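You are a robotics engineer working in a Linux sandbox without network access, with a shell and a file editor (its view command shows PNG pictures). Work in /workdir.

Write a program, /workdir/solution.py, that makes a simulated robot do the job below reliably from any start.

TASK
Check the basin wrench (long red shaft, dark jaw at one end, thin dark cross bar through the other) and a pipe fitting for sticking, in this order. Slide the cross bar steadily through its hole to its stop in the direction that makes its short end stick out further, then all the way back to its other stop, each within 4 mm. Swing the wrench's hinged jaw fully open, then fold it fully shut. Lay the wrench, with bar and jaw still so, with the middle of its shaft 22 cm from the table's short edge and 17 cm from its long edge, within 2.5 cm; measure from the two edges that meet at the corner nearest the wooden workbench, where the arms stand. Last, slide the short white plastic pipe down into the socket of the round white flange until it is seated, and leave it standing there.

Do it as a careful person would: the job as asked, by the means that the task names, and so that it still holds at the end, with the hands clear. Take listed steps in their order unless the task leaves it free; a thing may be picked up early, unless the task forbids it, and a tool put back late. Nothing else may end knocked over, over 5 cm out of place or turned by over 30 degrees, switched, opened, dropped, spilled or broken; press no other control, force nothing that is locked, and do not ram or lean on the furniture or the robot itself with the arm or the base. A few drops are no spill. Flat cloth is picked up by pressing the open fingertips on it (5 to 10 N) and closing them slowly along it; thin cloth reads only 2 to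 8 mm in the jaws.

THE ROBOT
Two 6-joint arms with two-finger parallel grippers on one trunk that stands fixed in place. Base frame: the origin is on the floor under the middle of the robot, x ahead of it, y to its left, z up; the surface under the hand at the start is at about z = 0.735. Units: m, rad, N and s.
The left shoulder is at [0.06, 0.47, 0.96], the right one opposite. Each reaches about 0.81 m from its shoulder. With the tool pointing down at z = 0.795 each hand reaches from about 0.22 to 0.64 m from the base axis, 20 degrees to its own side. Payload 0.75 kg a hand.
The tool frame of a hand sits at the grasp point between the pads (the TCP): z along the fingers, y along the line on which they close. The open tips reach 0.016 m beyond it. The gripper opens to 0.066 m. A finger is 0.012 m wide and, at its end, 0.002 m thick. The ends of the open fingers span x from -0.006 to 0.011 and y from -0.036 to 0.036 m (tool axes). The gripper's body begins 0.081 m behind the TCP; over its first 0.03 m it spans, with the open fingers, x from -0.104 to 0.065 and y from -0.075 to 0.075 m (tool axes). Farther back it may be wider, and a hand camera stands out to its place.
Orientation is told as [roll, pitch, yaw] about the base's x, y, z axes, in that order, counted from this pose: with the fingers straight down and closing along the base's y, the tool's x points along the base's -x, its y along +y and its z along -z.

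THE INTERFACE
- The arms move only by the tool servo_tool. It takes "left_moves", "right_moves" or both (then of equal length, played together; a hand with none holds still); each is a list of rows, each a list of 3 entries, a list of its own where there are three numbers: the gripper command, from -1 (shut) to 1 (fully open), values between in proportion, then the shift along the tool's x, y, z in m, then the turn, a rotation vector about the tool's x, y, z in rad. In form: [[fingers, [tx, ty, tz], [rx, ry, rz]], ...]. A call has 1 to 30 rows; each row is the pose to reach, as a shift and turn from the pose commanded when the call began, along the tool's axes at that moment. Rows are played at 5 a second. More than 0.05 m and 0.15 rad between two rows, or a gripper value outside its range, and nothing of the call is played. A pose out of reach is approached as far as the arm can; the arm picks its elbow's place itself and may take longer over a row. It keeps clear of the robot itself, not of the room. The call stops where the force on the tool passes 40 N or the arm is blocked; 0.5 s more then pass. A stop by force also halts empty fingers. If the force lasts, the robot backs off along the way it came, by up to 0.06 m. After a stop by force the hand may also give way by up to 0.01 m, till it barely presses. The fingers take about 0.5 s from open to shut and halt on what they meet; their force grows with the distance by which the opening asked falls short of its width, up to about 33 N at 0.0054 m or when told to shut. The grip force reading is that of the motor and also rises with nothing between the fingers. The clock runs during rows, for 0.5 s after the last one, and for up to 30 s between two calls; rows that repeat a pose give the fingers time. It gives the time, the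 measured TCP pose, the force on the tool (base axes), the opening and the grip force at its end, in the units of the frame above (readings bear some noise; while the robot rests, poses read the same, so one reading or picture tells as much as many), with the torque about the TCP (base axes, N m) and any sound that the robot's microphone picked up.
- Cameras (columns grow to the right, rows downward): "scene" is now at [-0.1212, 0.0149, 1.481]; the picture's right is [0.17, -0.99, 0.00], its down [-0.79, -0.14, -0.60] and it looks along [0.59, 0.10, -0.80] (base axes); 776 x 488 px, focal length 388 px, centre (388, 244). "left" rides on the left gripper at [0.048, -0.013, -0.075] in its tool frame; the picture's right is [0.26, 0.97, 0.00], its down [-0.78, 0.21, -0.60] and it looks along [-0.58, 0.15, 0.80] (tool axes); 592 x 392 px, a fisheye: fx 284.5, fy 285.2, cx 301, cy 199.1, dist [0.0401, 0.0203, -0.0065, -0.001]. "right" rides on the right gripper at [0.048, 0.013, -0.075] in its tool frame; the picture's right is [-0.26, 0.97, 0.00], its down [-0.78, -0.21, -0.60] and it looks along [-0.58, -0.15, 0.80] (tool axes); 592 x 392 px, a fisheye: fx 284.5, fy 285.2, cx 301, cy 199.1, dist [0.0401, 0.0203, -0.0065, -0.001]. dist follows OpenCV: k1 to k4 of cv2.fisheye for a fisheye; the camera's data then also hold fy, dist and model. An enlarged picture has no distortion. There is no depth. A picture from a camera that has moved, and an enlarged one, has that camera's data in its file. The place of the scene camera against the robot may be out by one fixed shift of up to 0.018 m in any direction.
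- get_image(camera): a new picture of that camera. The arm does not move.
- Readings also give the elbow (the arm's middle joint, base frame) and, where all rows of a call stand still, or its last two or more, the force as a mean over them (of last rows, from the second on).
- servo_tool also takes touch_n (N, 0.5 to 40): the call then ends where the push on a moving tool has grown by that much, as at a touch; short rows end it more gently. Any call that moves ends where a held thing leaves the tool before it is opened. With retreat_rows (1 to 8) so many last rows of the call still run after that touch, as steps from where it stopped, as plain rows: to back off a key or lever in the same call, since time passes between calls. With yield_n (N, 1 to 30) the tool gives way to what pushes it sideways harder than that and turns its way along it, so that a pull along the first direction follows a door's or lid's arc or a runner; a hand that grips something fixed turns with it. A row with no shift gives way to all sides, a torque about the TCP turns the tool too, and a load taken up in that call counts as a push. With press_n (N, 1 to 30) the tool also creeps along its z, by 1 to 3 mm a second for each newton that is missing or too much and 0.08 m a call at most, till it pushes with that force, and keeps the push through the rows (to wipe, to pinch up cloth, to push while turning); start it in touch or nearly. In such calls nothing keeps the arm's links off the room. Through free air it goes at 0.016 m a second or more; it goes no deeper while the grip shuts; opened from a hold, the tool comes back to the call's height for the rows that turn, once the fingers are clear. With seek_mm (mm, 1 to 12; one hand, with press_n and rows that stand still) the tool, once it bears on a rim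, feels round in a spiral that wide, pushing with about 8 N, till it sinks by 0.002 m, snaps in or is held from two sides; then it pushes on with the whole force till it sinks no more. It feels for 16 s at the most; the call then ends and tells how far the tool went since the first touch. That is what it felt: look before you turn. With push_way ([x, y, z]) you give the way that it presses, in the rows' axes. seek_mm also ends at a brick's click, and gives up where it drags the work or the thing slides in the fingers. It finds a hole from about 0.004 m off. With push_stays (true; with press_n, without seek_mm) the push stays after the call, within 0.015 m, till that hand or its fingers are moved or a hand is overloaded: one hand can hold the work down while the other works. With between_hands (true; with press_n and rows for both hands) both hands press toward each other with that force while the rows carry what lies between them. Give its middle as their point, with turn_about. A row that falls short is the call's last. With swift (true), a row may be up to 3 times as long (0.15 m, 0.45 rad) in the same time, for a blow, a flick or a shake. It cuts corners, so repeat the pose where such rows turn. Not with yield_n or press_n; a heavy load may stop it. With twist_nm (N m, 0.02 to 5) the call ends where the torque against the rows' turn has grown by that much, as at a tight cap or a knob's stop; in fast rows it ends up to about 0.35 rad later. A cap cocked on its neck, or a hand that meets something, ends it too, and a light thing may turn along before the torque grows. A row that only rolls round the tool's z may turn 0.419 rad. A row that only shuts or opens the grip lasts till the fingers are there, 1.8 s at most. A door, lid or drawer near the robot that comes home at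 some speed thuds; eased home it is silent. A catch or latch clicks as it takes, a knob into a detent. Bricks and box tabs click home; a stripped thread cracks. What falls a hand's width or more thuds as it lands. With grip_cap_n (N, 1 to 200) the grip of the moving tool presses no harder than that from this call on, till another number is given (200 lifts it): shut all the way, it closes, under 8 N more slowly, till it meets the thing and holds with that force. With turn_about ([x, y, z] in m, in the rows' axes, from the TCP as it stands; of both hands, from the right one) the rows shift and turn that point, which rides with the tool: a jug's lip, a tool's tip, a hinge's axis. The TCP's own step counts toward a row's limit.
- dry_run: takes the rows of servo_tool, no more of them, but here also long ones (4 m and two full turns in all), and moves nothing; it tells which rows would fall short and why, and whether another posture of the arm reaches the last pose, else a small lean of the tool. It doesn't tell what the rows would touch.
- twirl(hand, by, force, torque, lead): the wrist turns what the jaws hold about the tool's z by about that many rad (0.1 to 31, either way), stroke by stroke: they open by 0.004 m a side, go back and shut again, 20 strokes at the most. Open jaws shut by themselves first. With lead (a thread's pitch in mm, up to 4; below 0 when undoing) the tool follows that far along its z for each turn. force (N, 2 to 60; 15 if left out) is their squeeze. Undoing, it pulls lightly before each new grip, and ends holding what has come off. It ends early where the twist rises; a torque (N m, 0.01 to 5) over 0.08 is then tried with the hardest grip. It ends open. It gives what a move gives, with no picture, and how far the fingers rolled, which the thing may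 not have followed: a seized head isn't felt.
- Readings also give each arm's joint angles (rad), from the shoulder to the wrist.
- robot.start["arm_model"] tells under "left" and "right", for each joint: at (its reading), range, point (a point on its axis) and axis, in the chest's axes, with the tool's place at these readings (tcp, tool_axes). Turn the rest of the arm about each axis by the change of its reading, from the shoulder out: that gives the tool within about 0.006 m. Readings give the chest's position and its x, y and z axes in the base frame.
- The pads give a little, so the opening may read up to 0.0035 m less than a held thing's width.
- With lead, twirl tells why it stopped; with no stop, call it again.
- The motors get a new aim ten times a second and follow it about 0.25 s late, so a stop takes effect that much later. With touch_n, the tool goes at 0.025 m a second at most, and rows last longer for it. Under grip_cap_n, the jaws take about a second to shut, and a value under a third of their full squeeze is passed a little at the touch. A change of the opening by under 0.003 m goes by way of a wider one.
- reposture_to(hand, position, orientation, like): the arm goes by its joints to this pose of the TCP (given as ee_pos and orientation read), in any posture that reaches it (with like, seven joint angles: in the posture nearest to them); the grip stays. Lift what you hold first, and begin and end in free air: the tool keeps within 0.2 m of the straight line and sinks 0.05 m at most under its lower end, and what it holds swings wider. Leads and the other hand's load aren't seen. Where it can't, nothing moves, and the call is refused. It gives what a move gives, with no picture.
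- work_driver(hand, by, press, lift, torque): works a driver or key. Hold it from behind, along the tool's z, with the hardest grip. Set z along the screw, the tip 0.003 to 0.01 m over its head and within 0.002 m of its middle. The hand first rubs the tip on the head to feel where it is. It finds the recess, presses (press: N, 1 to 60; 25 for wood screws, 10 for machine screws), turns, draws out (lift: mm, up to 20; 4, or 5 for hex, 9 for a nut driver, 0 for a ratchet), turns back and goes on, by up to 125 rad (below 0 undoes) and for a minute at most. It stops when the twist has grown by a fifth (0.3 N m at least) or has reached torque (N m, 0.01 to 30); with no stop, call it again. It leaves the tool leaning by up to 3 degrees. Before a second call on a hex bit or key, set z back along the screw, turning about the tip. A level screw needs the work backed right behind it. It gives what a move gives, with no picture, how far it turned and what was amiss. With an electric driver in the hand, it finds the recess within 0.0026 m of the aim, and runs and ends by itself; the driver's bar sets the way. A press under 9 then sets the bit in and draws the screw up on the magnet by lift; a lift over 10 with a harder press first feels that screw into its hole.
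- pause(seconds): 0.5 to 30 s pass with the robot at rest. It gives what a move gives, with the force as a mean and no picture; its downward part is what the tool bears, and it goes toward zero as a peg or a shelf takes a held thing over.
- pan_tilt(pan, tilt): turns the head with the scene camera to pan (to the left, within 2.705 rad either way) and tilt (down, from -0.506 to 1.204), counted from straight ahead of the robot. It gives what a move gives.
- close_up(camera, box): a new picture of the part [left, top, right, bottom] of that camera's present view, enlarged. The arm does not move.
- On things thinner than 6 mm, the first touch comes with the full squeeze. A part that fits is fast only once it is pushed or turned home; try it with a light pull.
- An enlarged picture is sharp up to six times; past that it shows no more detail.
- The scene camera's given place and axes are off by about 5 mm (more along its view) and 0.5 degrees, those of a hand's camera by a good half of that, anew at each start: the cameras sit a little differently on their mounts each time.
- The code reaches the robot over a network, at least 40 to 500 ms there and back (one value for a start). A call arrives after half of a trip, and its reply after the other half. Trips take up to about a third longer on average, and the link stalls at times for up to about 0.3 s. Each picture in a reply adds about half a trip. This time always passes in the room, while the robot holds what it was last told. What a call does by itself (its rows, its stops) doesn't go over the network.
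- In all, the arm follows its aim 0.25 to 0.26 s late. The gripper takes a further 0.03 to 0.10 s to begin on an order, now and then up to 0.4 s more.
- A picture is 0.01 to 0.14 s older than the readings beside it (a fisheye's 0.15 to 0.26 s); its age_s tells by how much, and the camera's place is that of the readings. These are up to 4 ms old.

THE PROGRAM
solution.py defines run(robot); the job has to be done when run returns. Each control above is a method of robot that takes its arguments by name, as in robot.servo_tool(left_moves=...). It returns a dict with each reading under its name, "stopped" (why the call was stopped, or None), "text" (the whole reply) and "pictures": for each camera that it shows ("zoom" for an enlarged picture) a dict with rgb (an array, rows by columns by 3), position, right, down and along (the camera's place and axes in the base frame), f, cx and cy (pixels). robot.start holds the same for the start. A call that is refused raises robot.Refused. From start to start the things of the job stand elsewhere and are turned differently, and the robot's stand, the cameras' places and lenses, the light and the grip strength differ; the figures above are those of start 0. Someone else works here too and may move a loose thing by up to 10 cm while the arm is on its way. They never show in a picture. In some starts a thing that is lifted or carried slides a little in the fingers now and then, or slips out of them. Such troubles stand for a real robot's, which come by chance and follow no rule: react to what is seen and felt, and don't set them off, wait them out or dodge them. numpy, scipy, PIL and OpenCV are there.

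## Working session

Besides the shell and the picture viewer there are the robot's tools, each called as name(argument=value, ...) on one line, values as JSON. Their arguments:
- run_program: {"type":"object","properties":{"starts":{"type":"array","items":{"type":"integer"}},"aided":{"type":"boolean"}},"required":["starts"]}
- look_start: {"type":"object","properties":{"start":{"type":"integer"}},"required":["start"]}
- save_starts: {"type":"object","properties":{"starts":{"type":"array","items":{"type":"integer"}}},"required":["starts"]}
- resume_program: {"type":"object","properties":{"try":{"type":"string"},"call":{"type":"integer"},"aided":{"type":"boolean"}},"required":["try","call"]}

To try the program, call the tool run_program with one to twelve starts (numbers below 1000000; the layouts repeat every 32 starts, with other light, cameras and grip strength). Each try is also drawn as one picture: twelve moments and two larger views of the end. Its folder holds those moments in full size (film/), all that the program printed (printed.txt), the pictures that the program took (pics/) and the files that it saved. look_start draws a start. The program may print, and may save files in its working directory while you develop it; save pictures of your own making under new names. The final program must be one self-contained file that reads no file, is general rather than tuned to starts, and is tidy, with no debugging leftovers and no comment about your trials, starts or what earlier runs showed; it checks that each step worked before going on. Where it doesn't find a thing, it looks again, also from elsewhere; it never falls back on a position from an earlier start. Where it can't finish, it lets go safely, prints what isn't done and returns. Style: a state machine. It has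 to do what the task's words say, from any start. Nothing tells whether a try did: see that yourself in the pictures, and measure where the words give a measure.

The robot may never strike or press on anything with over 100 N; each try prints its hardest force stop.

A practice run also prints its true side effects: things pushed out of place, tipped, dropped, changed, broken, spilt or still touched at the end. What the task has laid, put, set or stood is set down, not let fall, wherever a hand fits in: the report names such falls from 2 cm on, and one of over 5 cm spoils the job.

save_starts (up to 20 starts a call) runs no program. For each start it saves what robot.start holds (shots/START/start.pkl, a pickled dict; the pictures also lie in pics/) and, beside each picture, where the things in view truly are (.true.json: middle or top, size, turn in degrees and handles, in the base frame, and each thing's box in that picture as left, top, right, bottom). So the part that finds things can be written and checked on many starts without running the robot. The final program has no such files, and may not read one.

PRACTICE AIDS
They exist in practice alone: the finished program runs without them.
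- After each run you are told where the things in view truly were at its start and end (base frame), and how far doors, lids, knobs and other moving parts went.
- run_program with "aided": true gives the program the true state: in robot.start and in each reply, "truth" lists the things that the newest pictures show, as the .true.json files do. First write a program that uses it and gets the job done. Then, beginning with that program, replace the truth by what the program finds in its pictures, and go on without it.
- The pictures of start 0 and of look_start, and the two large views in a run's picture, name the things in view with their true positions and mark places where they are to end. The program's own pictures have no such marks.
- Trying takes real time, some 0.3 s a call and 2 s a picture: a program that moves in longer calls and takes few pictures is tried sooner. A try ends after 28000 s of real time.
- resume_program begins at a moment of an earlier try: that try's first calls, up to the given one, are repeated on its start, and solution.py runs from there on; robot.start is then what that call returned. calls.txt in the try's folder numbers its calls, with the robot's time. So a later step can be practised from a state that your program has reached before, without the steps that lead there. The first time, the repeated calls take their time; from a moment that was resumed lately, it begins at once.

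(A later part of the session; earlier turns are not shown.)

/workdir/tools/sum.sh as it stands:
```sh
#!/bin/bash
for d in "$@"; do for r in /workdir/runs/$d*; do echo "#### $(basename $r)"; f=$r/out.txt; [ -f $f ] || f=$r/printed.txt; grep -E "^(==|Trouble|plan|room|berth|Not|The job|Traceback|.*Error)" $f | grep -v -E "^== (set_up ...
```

run_program(starts=[283,280,276,287,258,273,277,278,256,257,259,261], aided=true)

```text
start 283: the program ran to its end; ended at 382 s after 175 calls; force stops 0; side effects: none; picture: runs/058_start283/film.png
truly, at the start (base frame, m): wrench cross bar middle [0.305, 0.022, 0.744], slid to 0.008 (shut 0.0, open 0.03); wrench jaw middle [0.524, 0.189, 0.746], turned to 0.2 degrees (shut 0.0, open 60.0); basin wrench middle [0.416, 0.094, 0.745], turned 46.0 degrees; white pipe stub middle [0.422, -0.142, 0.746], turned 41.0 degrees; socket flange middle [0.489, -0.041, 0.751], turned 138.0 degrees; bagged supply tube middle [0.379, 0.251, 0.745], turned 43.0 degrees; rubber eraser block middle [0.552, -0.177, 0.747], turned 35.0 degrees; large roller wheel middle [0.537, 0.104, 0.747], turned to 0.7 degrees (shut 0.0, open 360.0); square key middle [0.58, -0.175, 0.742], turned -56.0 degrees; rubber stopper middle [0.574, -0.202, 0.746], turned 45.0 degrees; carpenter pencil middle [0.604, -0.139, 0.741], turned 27.0 degrees; steel coupler middle [0.604, -0.177, 0.744], turned 45.0 degrees; midget wrench pouch middle [0.622, 0.021, 0.738], turned 44.0 degrees; rubber washer middle [0.623, -0.156, 0.74], turned 45.0 degrees; large socket middle [0.636, -0.143, 0.748], turned 45.0 degrees; spline roller middle [0.625, 0.099, 0.747], turned -3.0 degrees
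truly, at the end (base frame, m): wrench cross bar middle [0.313, -0.048, 0.744], slid to 0.0 (shut 0.0, open 0.03); wrench jaw middle [0.501, 0.155, 0.746], turned to 0.0 degrees (shut 0.0, open 60.0); basin wrench middle [0.414, 0.04, 0.745], turned 58.0 degrees; folding table top [0.778, -0.141, 0.735], turned -45.0 degrees; white pipe stub middle [0.489, -0.038, 0.796], turned -76.0 degrees; socket flange middle [0.489, -0.038, 0.751], turned 138.0 degrees; bagged supply tube middle [0.379, 0.251, 0.745], turned 43.0 degrees
truly, parts that move: wrench cross bar slides from 0 (shut) to 30 (open) mm: 8 at the start, -0 to 30 on the way, 0 at the end; wrench jaw turns from 0 (shut) to 60 (open) degrees: 0.2 at the start, -0 to 60 on the way, 0 at the end; large roller wheel turns from 0 (shut) to 360 (open) degrees: 0.7 at the start, 0.7 to 0.7 on the way, 0.7 at the end; small roller wheel turns from 0 (shut) to 360 (open) degrees: 0.4 at the start, 0.4 to 0.4 on the way, 0.4 at the end; left tool box latch turns from 0 (shut) to 100 (open) degrees: 84 at the start, 84 to 84 on the way, 84 at the end
The job is done.

start 280: the program ran to its end; ended at 423 s after 200 calls; force stops 0; side effects: none; picture: runs/058_start280/film.png
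truly, at the start (base frame, m): wrench cross bar middle [0.318, 0.072, 0.744], slid to 0.008 (shut 0.0, open 0.03); wrench jaw middle [0.537, 0.238, 0.746], turned to 0.1 degrees (shut 0.0, open 60.0); basin wrench middle [0.429, 0.143, 0.745], turned 46.0 degrees; white pipe stub middle [0.451, -0.12, 0.746], turned -146.0 degrees; socket flange middle [0.46, 0.031, 0.751], turned -84.0 degrees; bagged supply tube middle [0.379, 0.251, 0.745], turned 43.0 degrees; brad box middle [0.604, 0.317, 0.746], turned 108.0 degrees; solder spool middle [0.681, 0.29, 0.756], turned 5.0 degrees; large roller wheel middle [0.537, 0.104, 0.747], turned to 0.7 degrees (shut 0.0, open 360.0); torpedo level middle [0.683, 0.198, 0.747], turned 136.0 degrees; rubber stopper middle [0.574, -0.202, 0.746], turned 45.0 degrees; spline roller middle [0.625, 0.099, 0.747], turned -3.0 degrees; steel coupler middle [0.604, -0.177, 0.744], turned 45.0 degrees; midget wrench pouch middle [0.622, 0.021, 0.738], turned 44.0 degrees; large socket middle [0.636, -0.143, 0.748], turned 45.0 degrees; large screwdriver middle [0.639, 0.158, 0.748], turned 153.0 degrees
truly, at the end (base frame, m): wrench cross bar middle [0.344, -0.07, 0.744], slid to 0.0007 (shut 0.0, open 0.03); wrench jaw middle [0.473, 0.174, 0.746], turned to 0.0 degrees (shut 0.0, open 60.0); basin wrench middle [0.418, 0.041, 0.745], turned 73.0 degrees; white pipe stub middle [0.485, 0.05, 0.796], turned 142.0 degrees; socket flange middle [0.485, 0.05, 0.751], turned -83.0 degrees; bagged supply tube middle [0.379, 0.251, 0.745], turned 43.0 degrees
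truly, parts that move: wrench cross bar slides from 0 (shut) to 30 (open) mm: 8 at the start, -0 to 30 on the way, 0.7 at the end; wrench jaw turns from 0 (shut) to 60 (open) degrees: 0.1 at the start, -0 to 60 on the way, 0 at the end; large roller wheel turns from 0 (shut) to 360 (open) degrees: 0.7 at the start, 0.7 to 0.7 on the way, 0.7 at the end; small roller wheel turns from 0 (shut) to 360 (open) degrees: 0.4 at the start, 0.4 to 0.4 on the way, 0.4 at the end
The job is done.

start 276: the program ran to its end; ended at 592 s after 246 calls; force stops 0; side effects: none; picture: runs/058_start276/film.png
truly, at the start (base frame, m): wrench cross bar middle [0.305, 0.009, 0.744], slid to 0.008 (shut 0.0, open 0.03); wrench jaw middle [0.524, 0.176, 0.746], turned to 0.2 degrees (shut 0.0, open 60.0); basin wrench middle [0.415, 0.08, 0.745], turned 46.0 degrees; white pipe stub middle [0.396, -0.102, 0.746], turned 132.0 degrees; socket flange middle [0.476, -0.046, 0.751], turned -156.0 degrees; bagged supply tube middle [0.379, 0.251, 0.745], turned 43.0 degrees; rubber eraser block middle [0.552, -0.177, 0.747], turned 35.0 degrees; large roller wheel middle [0.537, 0.104, 0.747], turned to 0.7 degrees (shut 0.0, open 360.0); square key middle [0.58, -0.175, 0.742], turned -56.0 degrees; rubber stopper middle [0.574, -0.202, 0.746], turned 45.0 degrees; carpenter pencil middle [0.604, -0.139, 0.741], turned 27.0 degrees; steel coupler middle [0.604, -0.177, 0.744], turned 45.0 degrees; midget wrench pouch middle [0.622, 0.021, 0.738], turned 44.0 degrees; rubber washer middle [0.623, -0.156, 0.74], turned 45.0 degrees; large socket middle [0.636, -0.143, 0.748], turned 45.0 degrees; brad box middle [0.604, 0.317, 0.746], turned 108.0 degrees
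truly, at the end (base frame, m): wrench cross bar middle [0.281, 0.047, 0.744], slid to 0.0008 (shut 0.0, open 0.03); wrench jaw middle [0.558, 0.052, 0.746], turned to -0.0 degrees (shut 0.0, open 60.0); basin wrench middle [0.414, 0.035, 0.745], turned 12.0 degrees; white pipe stub middle [0.396, -0.102, 0.746], turned 132.0 degrees; socket flange middle [0.476, -0.046, 0.751], turned -156.0 degrees; bagged supply tube middle [0.379, 0.251, 0.745], turned 43.0 degrees
truly, parts that move: wrench cross bar slides from 0 (shut) to 30 (open) mm: 8 at the start, -0 to 30 on the way, 0.8 at the end; wrench jaw turns from 0 (shut) to 60 (open) degrees: 0.2 at the start, 0 to 60 on the way, -0 at the end; large roller wheel turns from 0 (shut) to 360 (open) degrees: 0.7 at the start, 0.7 to 0.7 on the way, 0.7 at the end; small roller wheel turns from 0 (shut) to 360 (open) degrees: 0.4 at the start, 0.4 to 0.4 on the way, 0.4 at the end
Trouble: the basin wrench is not where it was
Trouble: the white pipe is not where it was
Trouble: the white pipe is not where it was
Trouble: the white pipe is not where it was
Trouble: the white pipe is not where it was
Trouble: the white pipe is not where it was
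Trouble: the white pipe is not where it was
Trouble: the white pipe is not where it was
Not done: seat the pipe in the flange

start 287: the program ran to its end; ended at 326 s after 159 calls; force stops 0; side effects: none; picture: runs/058_start287/film.png
truly, at the start (base frame, m): wrench cross bar middle [0.284, 0.058, 0.744], slid to 0.008 (shut 0.0, open 0.03); wrench jaw middle [0.503, 0.224, 0.746], turned to 0.2 degrees (shut 0.0, open 60.0); basin wrench middle [0.395, 0.129, 0.745], turned 46.0 degrees; white pipe stub middle [0.494, -0.069, 0.746], turned -35.0 degrees; socket flange middle [0.511, 0.026, 0.751], turned -45.0 degrees; bagged supply tube middle [0.379, 0.251, 0.745], turned 43.0 degrees; rubber eraser block middle [0.552, -0.177, 0.747], turned 35.0 degrees; square key middle [0.58, -0.175, 0.742], turned -56.0 degrees; rubber stopper middle [0.574, -0.202, 0.746], turned 45.0 degrees; large roller wheel middle [0.537, 0.104, 0.747], turned to 0.7 degrees (shut 0.0, open 360.0); carpenter pencil middle [0.604, -0.139, 0.741], turned 27.0 degrees; brass slug middle [0.6, -0.157, 0.741], turned 45.0 degrees; steel coupler middle [0.604, -0.177, 0.744], turned 45.0 degrees; rubber washer middle [0.623, -0.156, 0.74], turned 45.0 degrees; brad box middle [0.604, 0.317, 0.746], turned 108.0 degrees; large socket middle [0.636, -0.143, 0.748], turned 45.0 degrees
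truly, at the end (base frame, m): wrench cross bar middle [0.31, -0.034, 0.744], slid to 0.0001 (shut 0.0, open 0.03); wrench jaw middle [0.511, 0.156, 0.746], turned to -0.0 degrees (shut 0.0, open 60.0); basin wrench middle [0.416, 0.047, 0.745], turned 54.0 degrees; white pipe stub middle [0.513, 0.025, 0.796], turned -155.0 degrees; socket flange middle [0.513, 0.025, 0.751], turned -44.0 degrees; bagged supply tube middle [0.379, 0.251, 0.745], turned 43.0 degrees
truly, parts that move: wrench cross bar slides from 0 (shut) to 30 (open) mm: 8 at the start, -0 to 30 on the way, 0.1 at the end; wrench jaw turns from 0 (shut) to 60 (open) degrees: 0.2 at the start, -0 to 60 on the way, -0 at the end; large roller wheel turns from 0 (shut) to 360 (open) degrees: 0.7 at the start, 0.7 to 0.7 on the way, 0.7 at the end; small roller wheel turns from 0 (shut) to 360 (open) degrees: 0.4 at the start, 0.4 to 0.4 on the way, 0.4 at the end
The job is done.

start 258: the program ran to its end; ended at 445 s after 223 calls; force stops 0; side effects: none; picture: runs/058_start258/film.png
truly, at the start (base frame, m): wrench cross bar middle [0.25, 0.102, 0.744], slid to 0.008 (shut 0.0, open 0.03); wrench jaw middle [0.469, 0.269, 0.746], turned to 0.2 degrees (shut 0.0, open 60.0); basin wrench middle [0.36, 0.174, 0.745], turned 46.0 degrees; white pipe stub middle [0.423, -0.058, 0.746], turned -161.0 degrees; socket flange middle [0.419, 0.078, 0.751], turned -48.0 degrees; large roller wheel middle [0.501, 0.14, 0.747], turned to 0.7 degrees (shut 0.0, open 360.0); bagged supply tube middle [0.344, 0.286, 0.745], turned 43.0 degrees; rubber eraser block middle [0.517, -0.142, 0.747], turned 35.0 degrees; midget wrench pouch middle [0.587, 0.056, 0.738],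 turned 44.0 degrees; carpenter pencil middle [0.569, -0.104, 0.741], turned 27.0 degrees; rubber stopper middle [0.539, -0.167, 0.746], turned 45.0 degrees; spline roller middle [0.59, 0.135, 0.747], turned -3.0 degrees; steel coupler middle [0.569, -0.141, 0.744], turned 45.0 degrees; brad box middle [0.569, 0.353, 0.746], turned 108.0 degrees; large socket middle [0.601, -0.108, 0.748], turned 45.0 degrees; solder spool middle [0.645, 0.325, 0.756], turned 5.0 degrees
truly, at the end (base frame, m): wrench cross bar middle [0.281, -0.016, 0.744], slid to 0.0 (shut 0.0, open 0.03); wrench jaw middle [0.451, 0.203, 0.746], turned to 0.1 degrees (shut 0.0, open 60.0); basin wrench middle [0.374, 0.08, 0.745], turned 63.0 degrees; white pipe stub middle [0.446, 0.071, 0.796], turned 161.0 degrees; socket flange middle [0.446, 0.071, 0.751], turned -48.0 degrees; bagged supply tube middle [0.344, 0.286, 0.745], turned 43.0 degrees; left tool box latch middle [0.701, -0.408, 0.924], turned to 84.0 degrees (shut 0.0, open 100.0)
truly, parts that move: wrench cross bar slides from 0 (shut) to 30 (open) mm: 8 at the start, -0 to 30 on the way, 0 at the end; wrench jaw turns from 0 (shut) to 60 (open) degrees: 0.2 at the start, 0 to 60 on the way, 0.1 at the end; large roller wheel turns from 0 (shut) to 360 (open) degrees: 0.7 at the start, 0.7 to 0.7 on the way, 0.7 at the end; left tool box latch turns from 0 (shut) to 100 (open) degrees: 84 at the start, 84 to 84 on the way, 84 at the end; small roller wheel turns from 0 (shut) to 360 (open) degrees: 0.4 at the start, 0.4 to 0.4 on the way, 0.4 at the end
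The job is done.

start 273: the program ran to its end; ended at 434 s after 209 calls; force stops 0; side effects: none; picture: runs/058_start273/film.png
truly, at the start (base frame, m): wrench cross bar middle [0.246, -0.012, 0.744], slid to 0.008 (shut 0.0, open 0.03); wrench jaw middle [0.465, 0.155, 0.746], turned to 0.2 degrees (shut 0.0, open 60.0); basin wrench middle [0.357, 0.06, 0.745], turned 46.0 degrees; white pipe stub middle [0.39, -0.124, 0.746], turned 102.0 degrees; socket flange middle [0.447, 0.02, 0.751], turned 87.0 degrees; bagged supply tube middle [0.379, 0.251, 0.745], turned 43.0 degrees; large roller wheel middle [0.537, 0.104, 0.747], turned to 0.7 degrees (shut 0.0, open 360.0); rubber stopper middle [0.574, -0.202, 0.746], turned 45.0 degrees; carpenter pencil middle [0.604, -0.139, 0.741], turned 27.0 degrees; steel coupler middle [0.604, -0.177, 0.744], turned 45.0 degrees; brad box middle [0.604, 0.317, 0.746], turned 108.0 degrees; midget wrench pouch middle [0.622, 0.021, 0.738], turned 44.0 degrees; large socket middle [0.636, -0.143, 0.748], turned 45.0 degrees; spline roller middle [0.625, 0.099, 0.747], turned -3.0 degrees; torpedo level middle [0.683, 0.198, 0.747], turned 136.0 degrees; solder spool middle [0.681, 0.29, 0.756], turned 5.0 degrees
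truly, at the end (base frame, m): wrench cross bar middle [0.304, -0.036, 0.744], slid to 0.0002 (shut 0.0, open 0.03); wrench jaw middle [0.506, 0.153, 0.746], turned to -0.0 degrees (shut 0.0, open 60.0); basin wrench middle [0.41, 0.045, 0.745], turned 54.0 degrees; white pipe stub middle [0.48, 0.023, 0.796], turned 65.0 degrees; socket flange middle [0.48, 0.023, 0.751], turned 85.0 degrees; bagged supply tube middle [0.379, 0.251, 0.745], turned 43.0 degrees
truly, parts that move: wrench cross bar slides from 0 (shut) to 30 (open) mm: 8 at the start, -0 to 30 on the way, 0.2 at the end; wrench jaw turns from 0 (shut) to 60 (open) degrees: 0.2 at the start, -0 to 60 on the way, -0 at the end; large roller wheel turns from 0 (shut) to 360 (open) degrees: 0.7 at the start, 0.7 to 0.7 on the way, 0.7 at the end; small roller wheel turns from 0 (shut) to 360 (open) degrees: 0.4 at the start, 0.4 to 0.4 on the way, 0.4 at the end
Trouble: the basin wrench is not where it was
The job is done.

start 277: the program ran to its end; ended at 440 s after 200 calls; force stops 0; side effects: none; picture: runs/058_start277/film.png
truly, at the start (base frame, m): wrench cross bar middle [0.278, 0.013, 0.744], slid to 0.008 (shut 0.0, open 0.03); wrench jaw middle [0.497, 0.18, 0.746], turned to 0.2 degrees (shut 0.0, open 60.0); basin wrench middle [0.388, 0.085, 0.745], turned 46.0 degrees; white pipe stub middle [0.397, -0.049, 0.746], turned -57.0 degrees; socket flange middle [0.472, 0.022, 0.751], turned -38.0 degrees; bagged supply tube middle [0.379, 0.251, 0.745], turned 43.0 degrees; brad box middle [0.604, 0.317, 0.746], turned 108.0 degrees; rubber eraser block middle [0.552, -0.177, 0.747], turned 35.0 degrees; square key middle [0.58, -0.175, 0.742],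 turned -56.0 degrees; large roller wheel middle [0.537, 0.104, 0.747], turned to 0.7 degrees (shut 0.0, open 360.0); rubber stopper middle [0.574, -0.202, 0.746], turned 45.0 degrees; solder spool middle [0.681, 0.29, 0.756], turned 5.0 degrees; carpenter pencil middle [0.604, -0.139, 0.741], turned 27.0 degrees; brass slug middle [0.6, -0.157, 0.741], turned 45.0 degrees; steel coupler middle [0.604, -0.177, 0.744], turned 45.0 degrees; rubber washer middle [0.623, -0.156, 0.74], turned 45.0 degrees
truly, at the end (base frame, m): wrench cross bar middle [0.305, -0.034, 0.744], slid to 0.0 (shut 0.0, open 0.03); wrench jaw middle [0.507, 0.155, 0.746], turned to -0.0 degrees (shut 0.0, open 60.0); basin wrench middle [0.412, 0.047, 0.745], turned 54.0 degrees; folding table top [0.778, -0.141, 0.735], turned -45.0 degrees; white pipe stub middle [0.471, 0.022, 0.796], turned -21.0 degrees; socket flange middle [0.471, 0.021, 0.751], turned -38.0 degrees; bagged supply tube middle [0.379, 0.251, 0.745], turned 43.0 degrees
truly, parts that move: wrench cross bar slides from 0 (shut) to 30 (open) mm: 8 at the start, -0 to 30 on the way, 0 at the end; wrench jaw turns from 0 (shut) to 60 (open) degrees: 0.2 at the start, -0 to 60 on the way, -0 at the end; large roller wheel turns from 0 (shut) to 360 (open) degrees: 0.7 at the start, 0.7 to 0.7 on the way, 0.7 at the end; small roller wheel turns from 0 (shut) to 360 (open) degrees: 0.4 at the start, 0.4 to 0.4 on the way, 0.4 at the end
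The job is done.

start 278: the program ran to its end; ended at 425 s after 179 calls; force stops 0; side effects: none; picture: runs/058_start278/film.png
truly, at the start (base frame, m): wrench cross bar middle [0.231, 0.05, 0.744], slid to 0.008 (shut 0.0, open 0.03); wrench jaw middle [0.45, 0.217, 0.746], turned to 0.2 degrees (shut 0.0, open 60.0); basin wrench middle [0.342, 0.121, 0.745], turned 46.0 degrees; white pipe stub middle [0.523, -0.075, 0.746], turned 51.0 degrees; socket flange middle [0.395, -0.008, 0.751], turned 43.0 degrees; bagged supply tube middle [0.379, 0.251, 0.745], turned 43.0 degrees; large roller wheel middle [0.537, 0.104, 0.747], turned to 0.7 degrees (shut 0.0, open 360.0); rubber eraser block middle [0.552, -0.177, 0.747], turned 35.0 degrees; square key middle [0.58, -0.175, 0.742], turned -56.0 degrees; brad box middle [0.604, 0.317, 0.746], turned 108.0 degrees; rubber stopper middle [0.574, -0.202, 0.746], turned 45.0 degrees; carpenter pencil middle [0.604, -0.139, 0.741], turned 27.0 degrees; brass slug middle [0.6, -0.157, 0.741], turned 45.0 degrees; steel coupler middle [0.604, -0.177, 0.744], turned 45.0 degrees; rubber washer middle [0.623, -0.156, 0.74], turned 45.0 degrees; midget wrench pouch middle [0.622, 0.021, 0.738], turned 44.0 degrees
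truly, at the end (base frame, m): wrench cross bar middle [0.44, -0.092, 0.744], slid to 0.0 (shut 0.0, open 0.03); wrench jaw middle [0.366, 0.175, 0.746], turned to 1.2 degrees (shut 0.0, open 60.0); basin wrench middle [0.418, 0.04, 0.745], turned 116.0 degrees; white pipe stub middle [0.381, -0.013, 0.796], turned -7.0 degrees; socket flange middle [0.381, -0.013, 0.751], turned 42.0 degrees; bagged supply tube middle [0.378, 0.252, 0.745], turned 42.0 degrees
truly, parts that move: wrench cross bar slides from 0 (shut) to 30 (open) mm: 8 at the start, -0 to 30 on the way, 0 at the end; wrench jaw turns from 0 (shut) to 60 (open) degrees: 0.2 at the start, -0 to 60 on the way, 1.2 at the end; large roller wheel turns from 0 (shut) to 360 (open) degrees: 0.7 at the start, 0.7 to 0.7 on the way, 0.7 at the end; small roller wheel turns from 0 (shut) to 360 (open) degrees: 0.4 at the start, 0.4 to 0.4 on the way, 0.4 at the end
The job is done.

start 256: the program ran to its end; ended at 425 s after 194 calls; force stops 0; side effects: none; picture: runs/058_start256/film.png
truly, at the start (base frame, m): wrench cross bar middle [0.262, -0.024, 0.744], slid to 0.008 (shut 0.0, open 0.03); wrench jaw middle [0.481, 0.143, 0.746], turned to 0.2 degrees (shut 0.0, open 60.0); basin wrench middle [0.373, 0.048, 0.745], turned 46.0 degrees; white pipe stub middle [0.425, -0.033, 0.746], turned -32.0 degrees; socket flange middle [0.511, 0.026, 0.751], turned -45.0 degrees; bagged supply tube middle [0.379, 0.251, 0.745], turned 43.0 degrees; rubber eraser block middle [0.552, -0.177, 0.747], turned 35.0 degrees; square key middle [0.58, -0.175, 0.742], turned -56.0 degrees; brad box middle [0.604, 0.317, 0.746], turned 108.0 degrees; rubber stopper middle [0.574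, -0.202, 0.746], turned 45.0 degrees; large roller wheel middle [0.537, 0.104, 0.747], turned to 0.7 degrees (shut 0.0, open 360.0); dark nut middle [0.588, -0.166, 0.741], turned 45.0 degrees; brass slug middle [0.6, -0.157, 0.741], turned 45.0 degrees; carpenter pencil middle [0.604, -0.139, 0.741], turned 27.0 degrees; steel coupler middle [0.604, -0.177, 0.744], turned 45.0 degrees; rubber washer middle [0.623, -0.156, 0.74], turned 45.0 degrees
truly, at the end (base frame, m): wrench cross bar middle [0.444, -0.09, 0.744], slid to 0.0 (shut 0.0, open 0.03); wrench jaw middle [0.356, 0.172, 0.746], turned to 1.7 degrees (shut 0.0, open 60.0); basin wrench middle [0.416, 0.04, 0.745], turned 119.0 degrees; folding table top [0.778, -0.141, 0.735], turned -45.0 degrees; white pipe stub middle [0.512, 0.025, 0.796], turned -104.0 degrees; socket flange middle [0.512, 0.025, 0.751], turned -43.0 degrees; bagged supply tube middle [0.378, 0.253, 0.745], turned 42.0 degrees
truly, parts that move: wrench cross bar slides from 0 (shut) to 30 (open) mm: 8 at the start, -0 to 30 on the way, 0 at the end; wrench jaw turns from 0 (shut) to 60 (open) degrees: 0.2 at the start, -0 to 60 on the way, 1.7 at the end; large roller wheel turns from 0 (shut) to 360 (open) degrees: 0.7 at the start, 0.7 to 0.7 on the way, 0.7 at the end; small roller wheel turns from 0 (shut) to 360 (open) degrees: 0.4 at the start, 0.4 to 0.4 on the way, 0.4 at the end
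The job is done.

start 257: the program ran to its end; ended at 409 s after 202 calls; force stops 0; side effects: none; picture: runs/058_start257/film.png
truly, at the start (base frame, m): wrench cross bar middle [0.243, 0.091, 0.744], slid to 0.008 (shut 0.0, open 0.03); wrench jaw middle [0.462, 0.258, 0.746], turned to 0.2 degrees (shut 0.0, open 60.0); basin wrench middle [0.353, 0.162, 0.745], turned 46.0 degrees; white pipe stub middle [0.358, -0.076, 0.746], turned 89.0 degrees; socket flange middle [0.419, 0.059, 0.751], turned 163.0 degrees; bagged supply tube middle [0.344, 0.286, 0.745], turned 43.0 degrees; large roller wheel middle [0.501, 0.14, 0.747], turned to 0.7 degrees (shut 0.0, open 360.0); rubber stopper middle [0.539, -0.167, 0.746], turned 45.0 degrees; steel coupler middle [0.569, -0.141, 0.744], turned 45.0 degrees; midget wrench pouch middle [0.587, 0.056, 0.738], turned 44.0 degrees; brad box middle [0.569, 0.353, 0.746], turned 108.0 degrees; rubber washer middle [0.587, -0.12, 0.74], turned 45.0 degrees; large socket middle [0.601, -0.108, 0.748], turned 45.0 degrees; spline roller middle [0.59, 0.135, 0.747], turned -3.0 degrees; solder spool middle [0.645, 0.325, 0.756], turned 5.0 degrees; thin wrench middle [0.66, -0.017, 0.745], turned 41.0 degrees
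truly, at the end (base frame, m): wrench cross bar middle [0.275, -0.009, 0.744], slid to 0.0001 (shut 0.0, open 0.03); wrench jaw middle [0.471, 0.187, 0.746], turned to 0.0 degrees (shut 0.0, open 60.0); basin wrench middle [0.379, 0.075, 0.745], turned 56.0 degrees; folding table top [0.742, -0.106, 0.735], turned -45.0 degrees; white pipe stub middle [0.443, 0.047, 0.796], turned 7.0 degrees; socket flange middle [0.443, 0.047, 0.751], turned 164.0 degrees; bagged supply tube middle [0.344, 0.286, 0.745], turned 43.0 degrees; brad box middle [0.569, 0.353, 0.746], turned 108.0 degrees; left tool box latch middle [0.701, -0.408, 0.924], turned to 84.0 degrees (shut 0.0, open 100.0)
truly, parts that move: wrench cross bar slides from 0 (shut) to 30 (open) mm: 8 at the start, -0 to 30 on the way, 0.1 at the end; wrench jaw turns from 0 (shut) to 60 (open) degrees: 0.2 at the start, -0 to 60 on the way, 0 at the end; large roller wheel turns from 0 (shut) to 360 (open) degrees: 0.7 at the start, 0.7 to 0.7 on the way, 0.7 at the end; left tool box latch turns from 0 (shut) to 100 (open) degrees: 84 at the start, 84 to 84 on the way, 84 at the end; small roller wheel turns from 0 (shut) to 360 (open) degrees: 0.4 at the start, 0.4 to 0.4 on the way, 0.4 at the end
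Trouble: the basin wrench is not where it was
The job is done.

start 259: the program ran to its end; ended at 390 s after 196 calls; force stops 0; side effects: none; picture: runs/058_start259/film.png
truly, at the start (base frame, m): wrench cross bar middle [0.299, 0.085, 0.745], slid to 0.008 (shut 0.0, open 0.03); wrench jaw middle [0.518, 0.252, 0.746], turned to 0.2 degrees (shut 0.0, open 60.0); basin wrench middle [0.41, 0.156, 0.745], turned 46.0 degrees; white pipe stub middle [0.429, -0.156, 0.746], turned 11.0 degrees; socket flange middle [0.436, 0.045, 0.751], turned 44.0 degrees; bagged supply tube middle [0.379, 0.251, 0.745], turned 43.0 degrees; brad box middle [0.604, 0.317, 0.746], turned 108.0 degrees; large roller wheel middle [0.536, 0.103, 0.747], turned to 0.8 degrees (shut 0.0, open 360.0); solder spool middle [0.681, 0.29, 0.756], turned 5.0 degrees; rubber eraser block middle [0.552, -0.177, 0.747], turned 35.0 degrees; rubber stopper middle [0.574, -0.202, 0.746], turned 45.0 degrees; carpenter pencil middle [0.604, -0.139, 0.741], turned 27.0 degrees; torpedo level middle [0.683, 0.198, 0.747], turned 136.0 degrees; midget wrench pouch middle [0.622, 0.021, 0.738], turned 44.0 degrees; steel coupler middle [0.604, -0.177, 0.744], turned 45.0 degrees; rubber washer middle [0.623, -0.156, 0.74], turned 45.0 degrees
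truly, at the end (base frame, m): wrench cross bar middle [0.401, -0.097, 0.744], slid to 0.0 (shut 0.0, open 0.03); wrench jaw middle [0.383, 0.179, 0.746], turned to -0.0 degrees (shut 0.0, open 60.0); basin wrench middle [0.407, 0.037, 0.745], turned 105.0 degrees; folding table top [0.778, -0.141, 0.735], turned -45.0 degrees; white pipe stub middle [0.475, 0.063, 0.796], turned -17.0 degrees; socket flange middle [0.475, 0.063, 0.751], turned 43.0 degrees; bagged supply tube middle [0.379, 0.251, 0.745], turned 43.0 degrees
truly, parts that move: wrench cross bar slides from 0 (shut) to 30 (open) mm: 8 at the start, -0 to 30 on the way, 0 at the end; wrench jaw turns from 0 (shut) to 60 (open) degrees: 0.2 at the start, 0 to 60 on the way, -0 at the end; large roller wheel turns from 0 (shut) to 360 (open) degrees: 0.8 at the start, 0.8 to 0.8 on the way, 0.8 at the end; small roller wheel turns from 0 (shut) to 360 (open) degrees: 0.1 at the start, 0.1 to 0.1 on the way, 0.1 at the end
The job is done.

start 261: the program ran to its end; ended at 376 s after 170 calls; force stops 0; side effects: none; picture: runs/058_start261/film.png
truly, at the start (base frame, m): wrench cross bar middle [0.248, -0.08, 0.744], slid to 0.008 (shut 0.0, open 0.03); wrench jaw middle [0.52, -0.117, 0.746], turned to 0.2 degrees (shut 0.0, open 60.0); basin wrench middle [0.376, -0.108, 0.745], turned 1.0 degrees; white pipe stub middle [0.252, -0.333, 0.746], turned -4.0 degrees; socket flange middle [0.38, -0.293, 0.751], turned -90.0 degrees; bagged supply tube middle [0.445, -0.041, 0.745], turned -2.0 degrees; rubber eraser block middle [0.265, -0.466, 0.747], turned -10.0 degrees; large roller wheel middle [0.453, -0.256, 0.747], turned to 0.7 degrees (shut 0.0,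 open 360.0); carpenter pencil middle [0.329, -0.475, 0.741], turned -18.0 degrees; square key middle [0.286, -0.484, 0.742], turned -101.0 degrees; midget wrench pouch middle [0.455, -0.375, 0.738], turned -1.0 degrees; dark nut middle [0.298, -0.483, 0.741], turned 0.0 degrees; brass slug middle [0.314, -0.485, 0.741], turned 0.0 degrees; amber screwdriver middle [0.399, -0.454, 0.751], turned -179.0 degrees; large socket middle [0.349, -0.501, 0.748], turned 0.0 degrees; steel coupler middle [0.302, -0.502, 0.744], turned 0.0 degrees
truly, at the end (base frame, m): wrench cross bar middle [0.202, -0.192, 0.744], slid to 0.0003 (shut 0.0, open 0.03); wrench jaw middle [0.478, -0.206, 0.746], turned to 0.0 degrees (shut 0.0, open 60.0); basin wrench middle [0.334, -0.212, 0.745], turned 8.0 degrees; folding table top [0.45, -0.6, 0.735], turned -90.0 degrees; white pipe stub middle [0.385, -0.286, 0.796], turned 76.0 degrees; socket flange middle [0.385, -0.286, 0.751], turned -88.0 degrees; left tool box latch middle [0.207, -0.785, 0.924], turned to 84.0 degrees (shut 0.0, open 100.0); steel coupler middle [0.302, -0.502, 0.744], turned 0.0 degrees; large socket middle [0.349, -0.501, 0.748], turned 0.0 degrees; rubber stopper middle [0.263, -0.499, 0.746], turned 0.0 degrees; wooden dowel middle [0.292, -0.591, 0.741], turned -2.0 degrees; rubber washer middle [0.33, -0.5, 0.74], turned 0.0 degrees; rubber eraser block middle [0.265, -0.466, 0.747], turned -10.0 degrees; brass slug middle [0.314, -0.485, 0.741], turned 0.0 degrees; pocket screwdriver middle [0.333, -0.607, 0.744], turned -4.0 degrees; dark nut middle [0.298, -0.483, 0.741], turned 0.0 degrees
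truly, parts that move: wrench cross bar slides from 0 (shut) to 30 (open) mm: 8 at the start, -0 to 30 on the way, 0.3 at the end; wrench jaw turns from 0 (shut) to 60 (open) degrees: 0.2 at the start, -0 to 60 on the way, 0 at the end; large roller wheel turns from 0 (shut) to 360 (open) degrees: 0.7 at the start, 0.7 to 0.7 on the way, 0.7 at the end; left tool box latch turns from 0 (shut) to 100 (open) degrees: 84 at the start, 84 to 84 on the way, 84 at the end; small roller wheel turns from 0 (shut) to 360 (open) degrees: 0.4 at the start, 0.4 to 0.4 on the way, 0.4 at the end
Trouble: the right arm was stopped: it fell short
The job is done.
```

```bash
cd /workdir; W=200 tools/sum.sh 058_start276 | tail -60; ls runs/058_start276 runs/058_start276/pics | head -80
```

```text
#### 058_start276
== survey W 415,80,745 y46 t0 | 0.008 | 0.2 | P 396,-102,746 y132 t0 | F 476,-46,751 y-156 t0
== slide_bar_out W 415,80,745 y46 t0 | 0.008 | 0.2 | P 396,-102,746 y132 t0 | F 476,-46,751 y-156 t0
room 7.99 1.3 [ 0.37826865  0.10176349  0.744       0.8140286   0.00792779 -0.0073264 ]
plan basin wrench 0 1.08 left [48. 51. 69.  0. 60. 94.]
Trouble: the basin wrench is not where it was
== survey W 363,119,745 y56 t0 | 0.008 | 0.0 | P 396,-102,746 y132 t0 | F 476,-46,751 y-156 t0
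== slide_bar_out W 363,119,745 y56 t0 | 0.008 | 0.0 | P 396,-102,746 y132 t0 | F 476,-46,751 y-156 t0
plan basin wrench 1 0.63 right [61. 53. 66.  0. 62. 89.]
== slide_bar_back W 366,118,745 y57 t0 | 0.03 | 1.1 | P 396,-102,746 y132 t0 | F 476,-46,751 y-156 t0
plan basin wrench 1 0.66 right [58. 53. 65.  0. 62. 85.]
== swing_jaw W 368,123,745 y58 t0 | 0.0002 | 0.0 | P 396,-102,746 y132 t0 | F 476,-46,751 y-156 t0
room 1.97 0.06 [ 0.38980158  0.12426396  0.744       1.00835236 -0.00032884 -0.00096584]
plan basin wrench 0 0.0 left [ 49.  40.  91.   0.  48. 106.]
plan basin wrench 2 0.0 left [31. 45. 81. -0. 54. -3.]
== lay_wrench W 391,118,745 y58 t0 | 0.0004 | 0.0 | P 396,-102,746 y132 t0 | F 476,-46,751 y-156 t0
berth 1.58 [ 0. -4.] 12.0
plan basin wrench 0 0.33 left [ 53.  46.  80. -16.  59. 119.]
== check_wrench W 414,35,745 y12 t0 | 0.0008 | -0.0 | P 396,-102,746 y132 t0 | F 476,-46,751 y-156 t0
== survey W 414,35,745 y12 t0 | 0.0008 | -0.0 | P 396,-102,746 y132 t0 | F 476,-46,751 y-156 t0
== seat_pipe W 414,35,745 y12 t0 | 0.0008 | -0.0 | P 396,-102,746 y132 t0 | F 476,-46,751 y-156 t0
plan white pipe 0 0.5 right [ 61.  53.  71. -32.  70. 124.]
Trouble: the white pipe is not where it was
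== survey W 414,35,745 y12 t0 | 0.0008 | -0.0 | P 396,-102,746 y132 t0 | F 476,-46,751 y-156 t0
== seat_pipe W 414,35,745 y12 t0 | 0.0008 | -0.0 | P 396,-102,746 y132 t0 | F 476,-46,751 y-156 t0
plan white pipe 0 0.92 right [ 65.  53.  75. -43.  69. 138.]
Trouble: the white pipe is not where it was
== survey W 414,35,745 y12 t0 | 0.0008 | -0.0 | P 396,-102,746 y132 t0 | F 476,-46,751 y-156 t0
== seat_pipe W 414,35,745 y12 t0 | 0.0008 | -0.0 | P 396,-102,746 y132 t0 | F 476,-46,751 y-156 t0
plan white pipe 0 0.65 left [ 43.  33. 115. -55.  39. 125.]
Trouble: the white pipe is not where it was
== survey W 414,35,745 y12 t0 | 0.0008 | -0.0 | P 396,-102,746 y132 t0 | F 476,-46,751 y-156 t0
== seat_pipe W 414,35,745 y12 t0 | 0.0008 | -0.0 | P 396,-102,746 y132 t0 | F 476,-46,751 y-156 t0
plan white pipe 0 0.68 left [  31.   35.  111.   42.   50. -134.]
Trouble: the white pipe is not where it was
== survey W 414,35,745 y12 t0 | 0.0008 | -0.0 | P 396,-102,746 y132 t0 | F 476,-46,751 y-156 t0
== seat_pipe W 414,35,745 y12 t0 | 0.0008 | -0.0 | P 396,-102,746 y132 t0 | F 476,-46,751 y-156 t0
plan white pipe 0 0.68 left [  12.   46.   85.   23.   73. -147.]
Trouble: the white pipe is not where it was
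== survey W 414,35,745 y12 t0 | 0.0008 | -0.0 | P 396,-102,746 y132 t0 | F 476,-46,751 y-156 t0
== seat_pipe W 414,35,745 y12 t0 | 0.0008 | -0.0 | P 396,-102,746 y132 t0 | F 476,-46,751 y-156 t0
plan white pipe 0 0.65 left [ 45.  31. 121. -58.  37. 129.]
Trouble: the white pipe is not where it was
== survey W 414,35,745 y12 t0 | 0.0008 | -0.0 | P 396,-102,746 y132 t0 | F 476,-46,751 y-156 t0
== seat_pipe W 414,35,745 y12 t0 | 0.0008 | -0.0 | P 396,-102,746 y132 t0 | F 476,-46,751 y-156 t0
plan white pipe 0 1.28 left [  31.   35.  110.   42.   50. -133.]
Trouble: the white pipe is not where it was
== survey W 414,35,745 y12 t0 | 0.0008 | -0.0 | P 396,-102,746 y132 t0 | F 476,-46,751 y-156 t0
== give_up W 414,35,745 y12 t0 | 0.0008 | -0.0 | P 396,-102,746 y132 t0 | F 476,-46,751 y-156 t0
Not done: seat the pipe in the flange
runs/058_start276:
calls.txt
ck_050_survey.pkl
ck_056_slide_bar_out.pkl
ck_058_survey.pkl
ck_066_slide_bar_out.pkl
ck_080_slide_bar_back.pkl
ck_094_swing_jaw.pkl
ck_129_lay_wrench.pkl
ck_147_check_wrench.pkl
ck_149_survey.pkl
ck_155_seat_pipe.pkl
ck_157_survey.pkl
ck_164_seat_pipe.pkl
ck_166_survey.pkl
ck_175_seat_pipe.pkl
ck_185_survey.pkl
ck_194_seat_pipe.pkl
ck_196_survey.pkl
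ck_205_seat_pipe.pkl
ck_207_survey.pkl
ck_220_seat_pipe.pkl
ck_226_survey.pkl
ck_235_seat_pipe.pkl
ck_237_survey.pkl
ck_245_seat_pipe.pkl
film
film.png
log.pkl
out.txt
pics
printed.txt
solution.py
trace.txt

runs/058_start276/pics:
000_left.json
000_left.png
000_right.json
000_right.png
000_scene.json
000_scene.png
005_zoom.json
005_zoom.png
006_zoom.json
006_zoom.png
007_zoom.json
007_zoom.png
008_zoom.json
008_zoom.png
009_zoom.json
009_zoom.png
011_zoom.json
011_zoom.png
013_zoom.json
013_zoom.png
016_zoom.json
016_zoom.png
018_zoom.json
018_zoom.png
021_zoom.json
021_zoom.png
023_zoom.json
023_zoom.png
026_zoom.json
026_zoom.png
028_zoom.json
028_zoom.png
031_zoom.json
031_zoom.png
033_zoom.json
033_zoom.png
036_zoom.json
036_zoom.png
038_zoom.json
038_zoom.png
039_zoom.json
039_zoom.png
040_zoom.json
040_zoom.png
```

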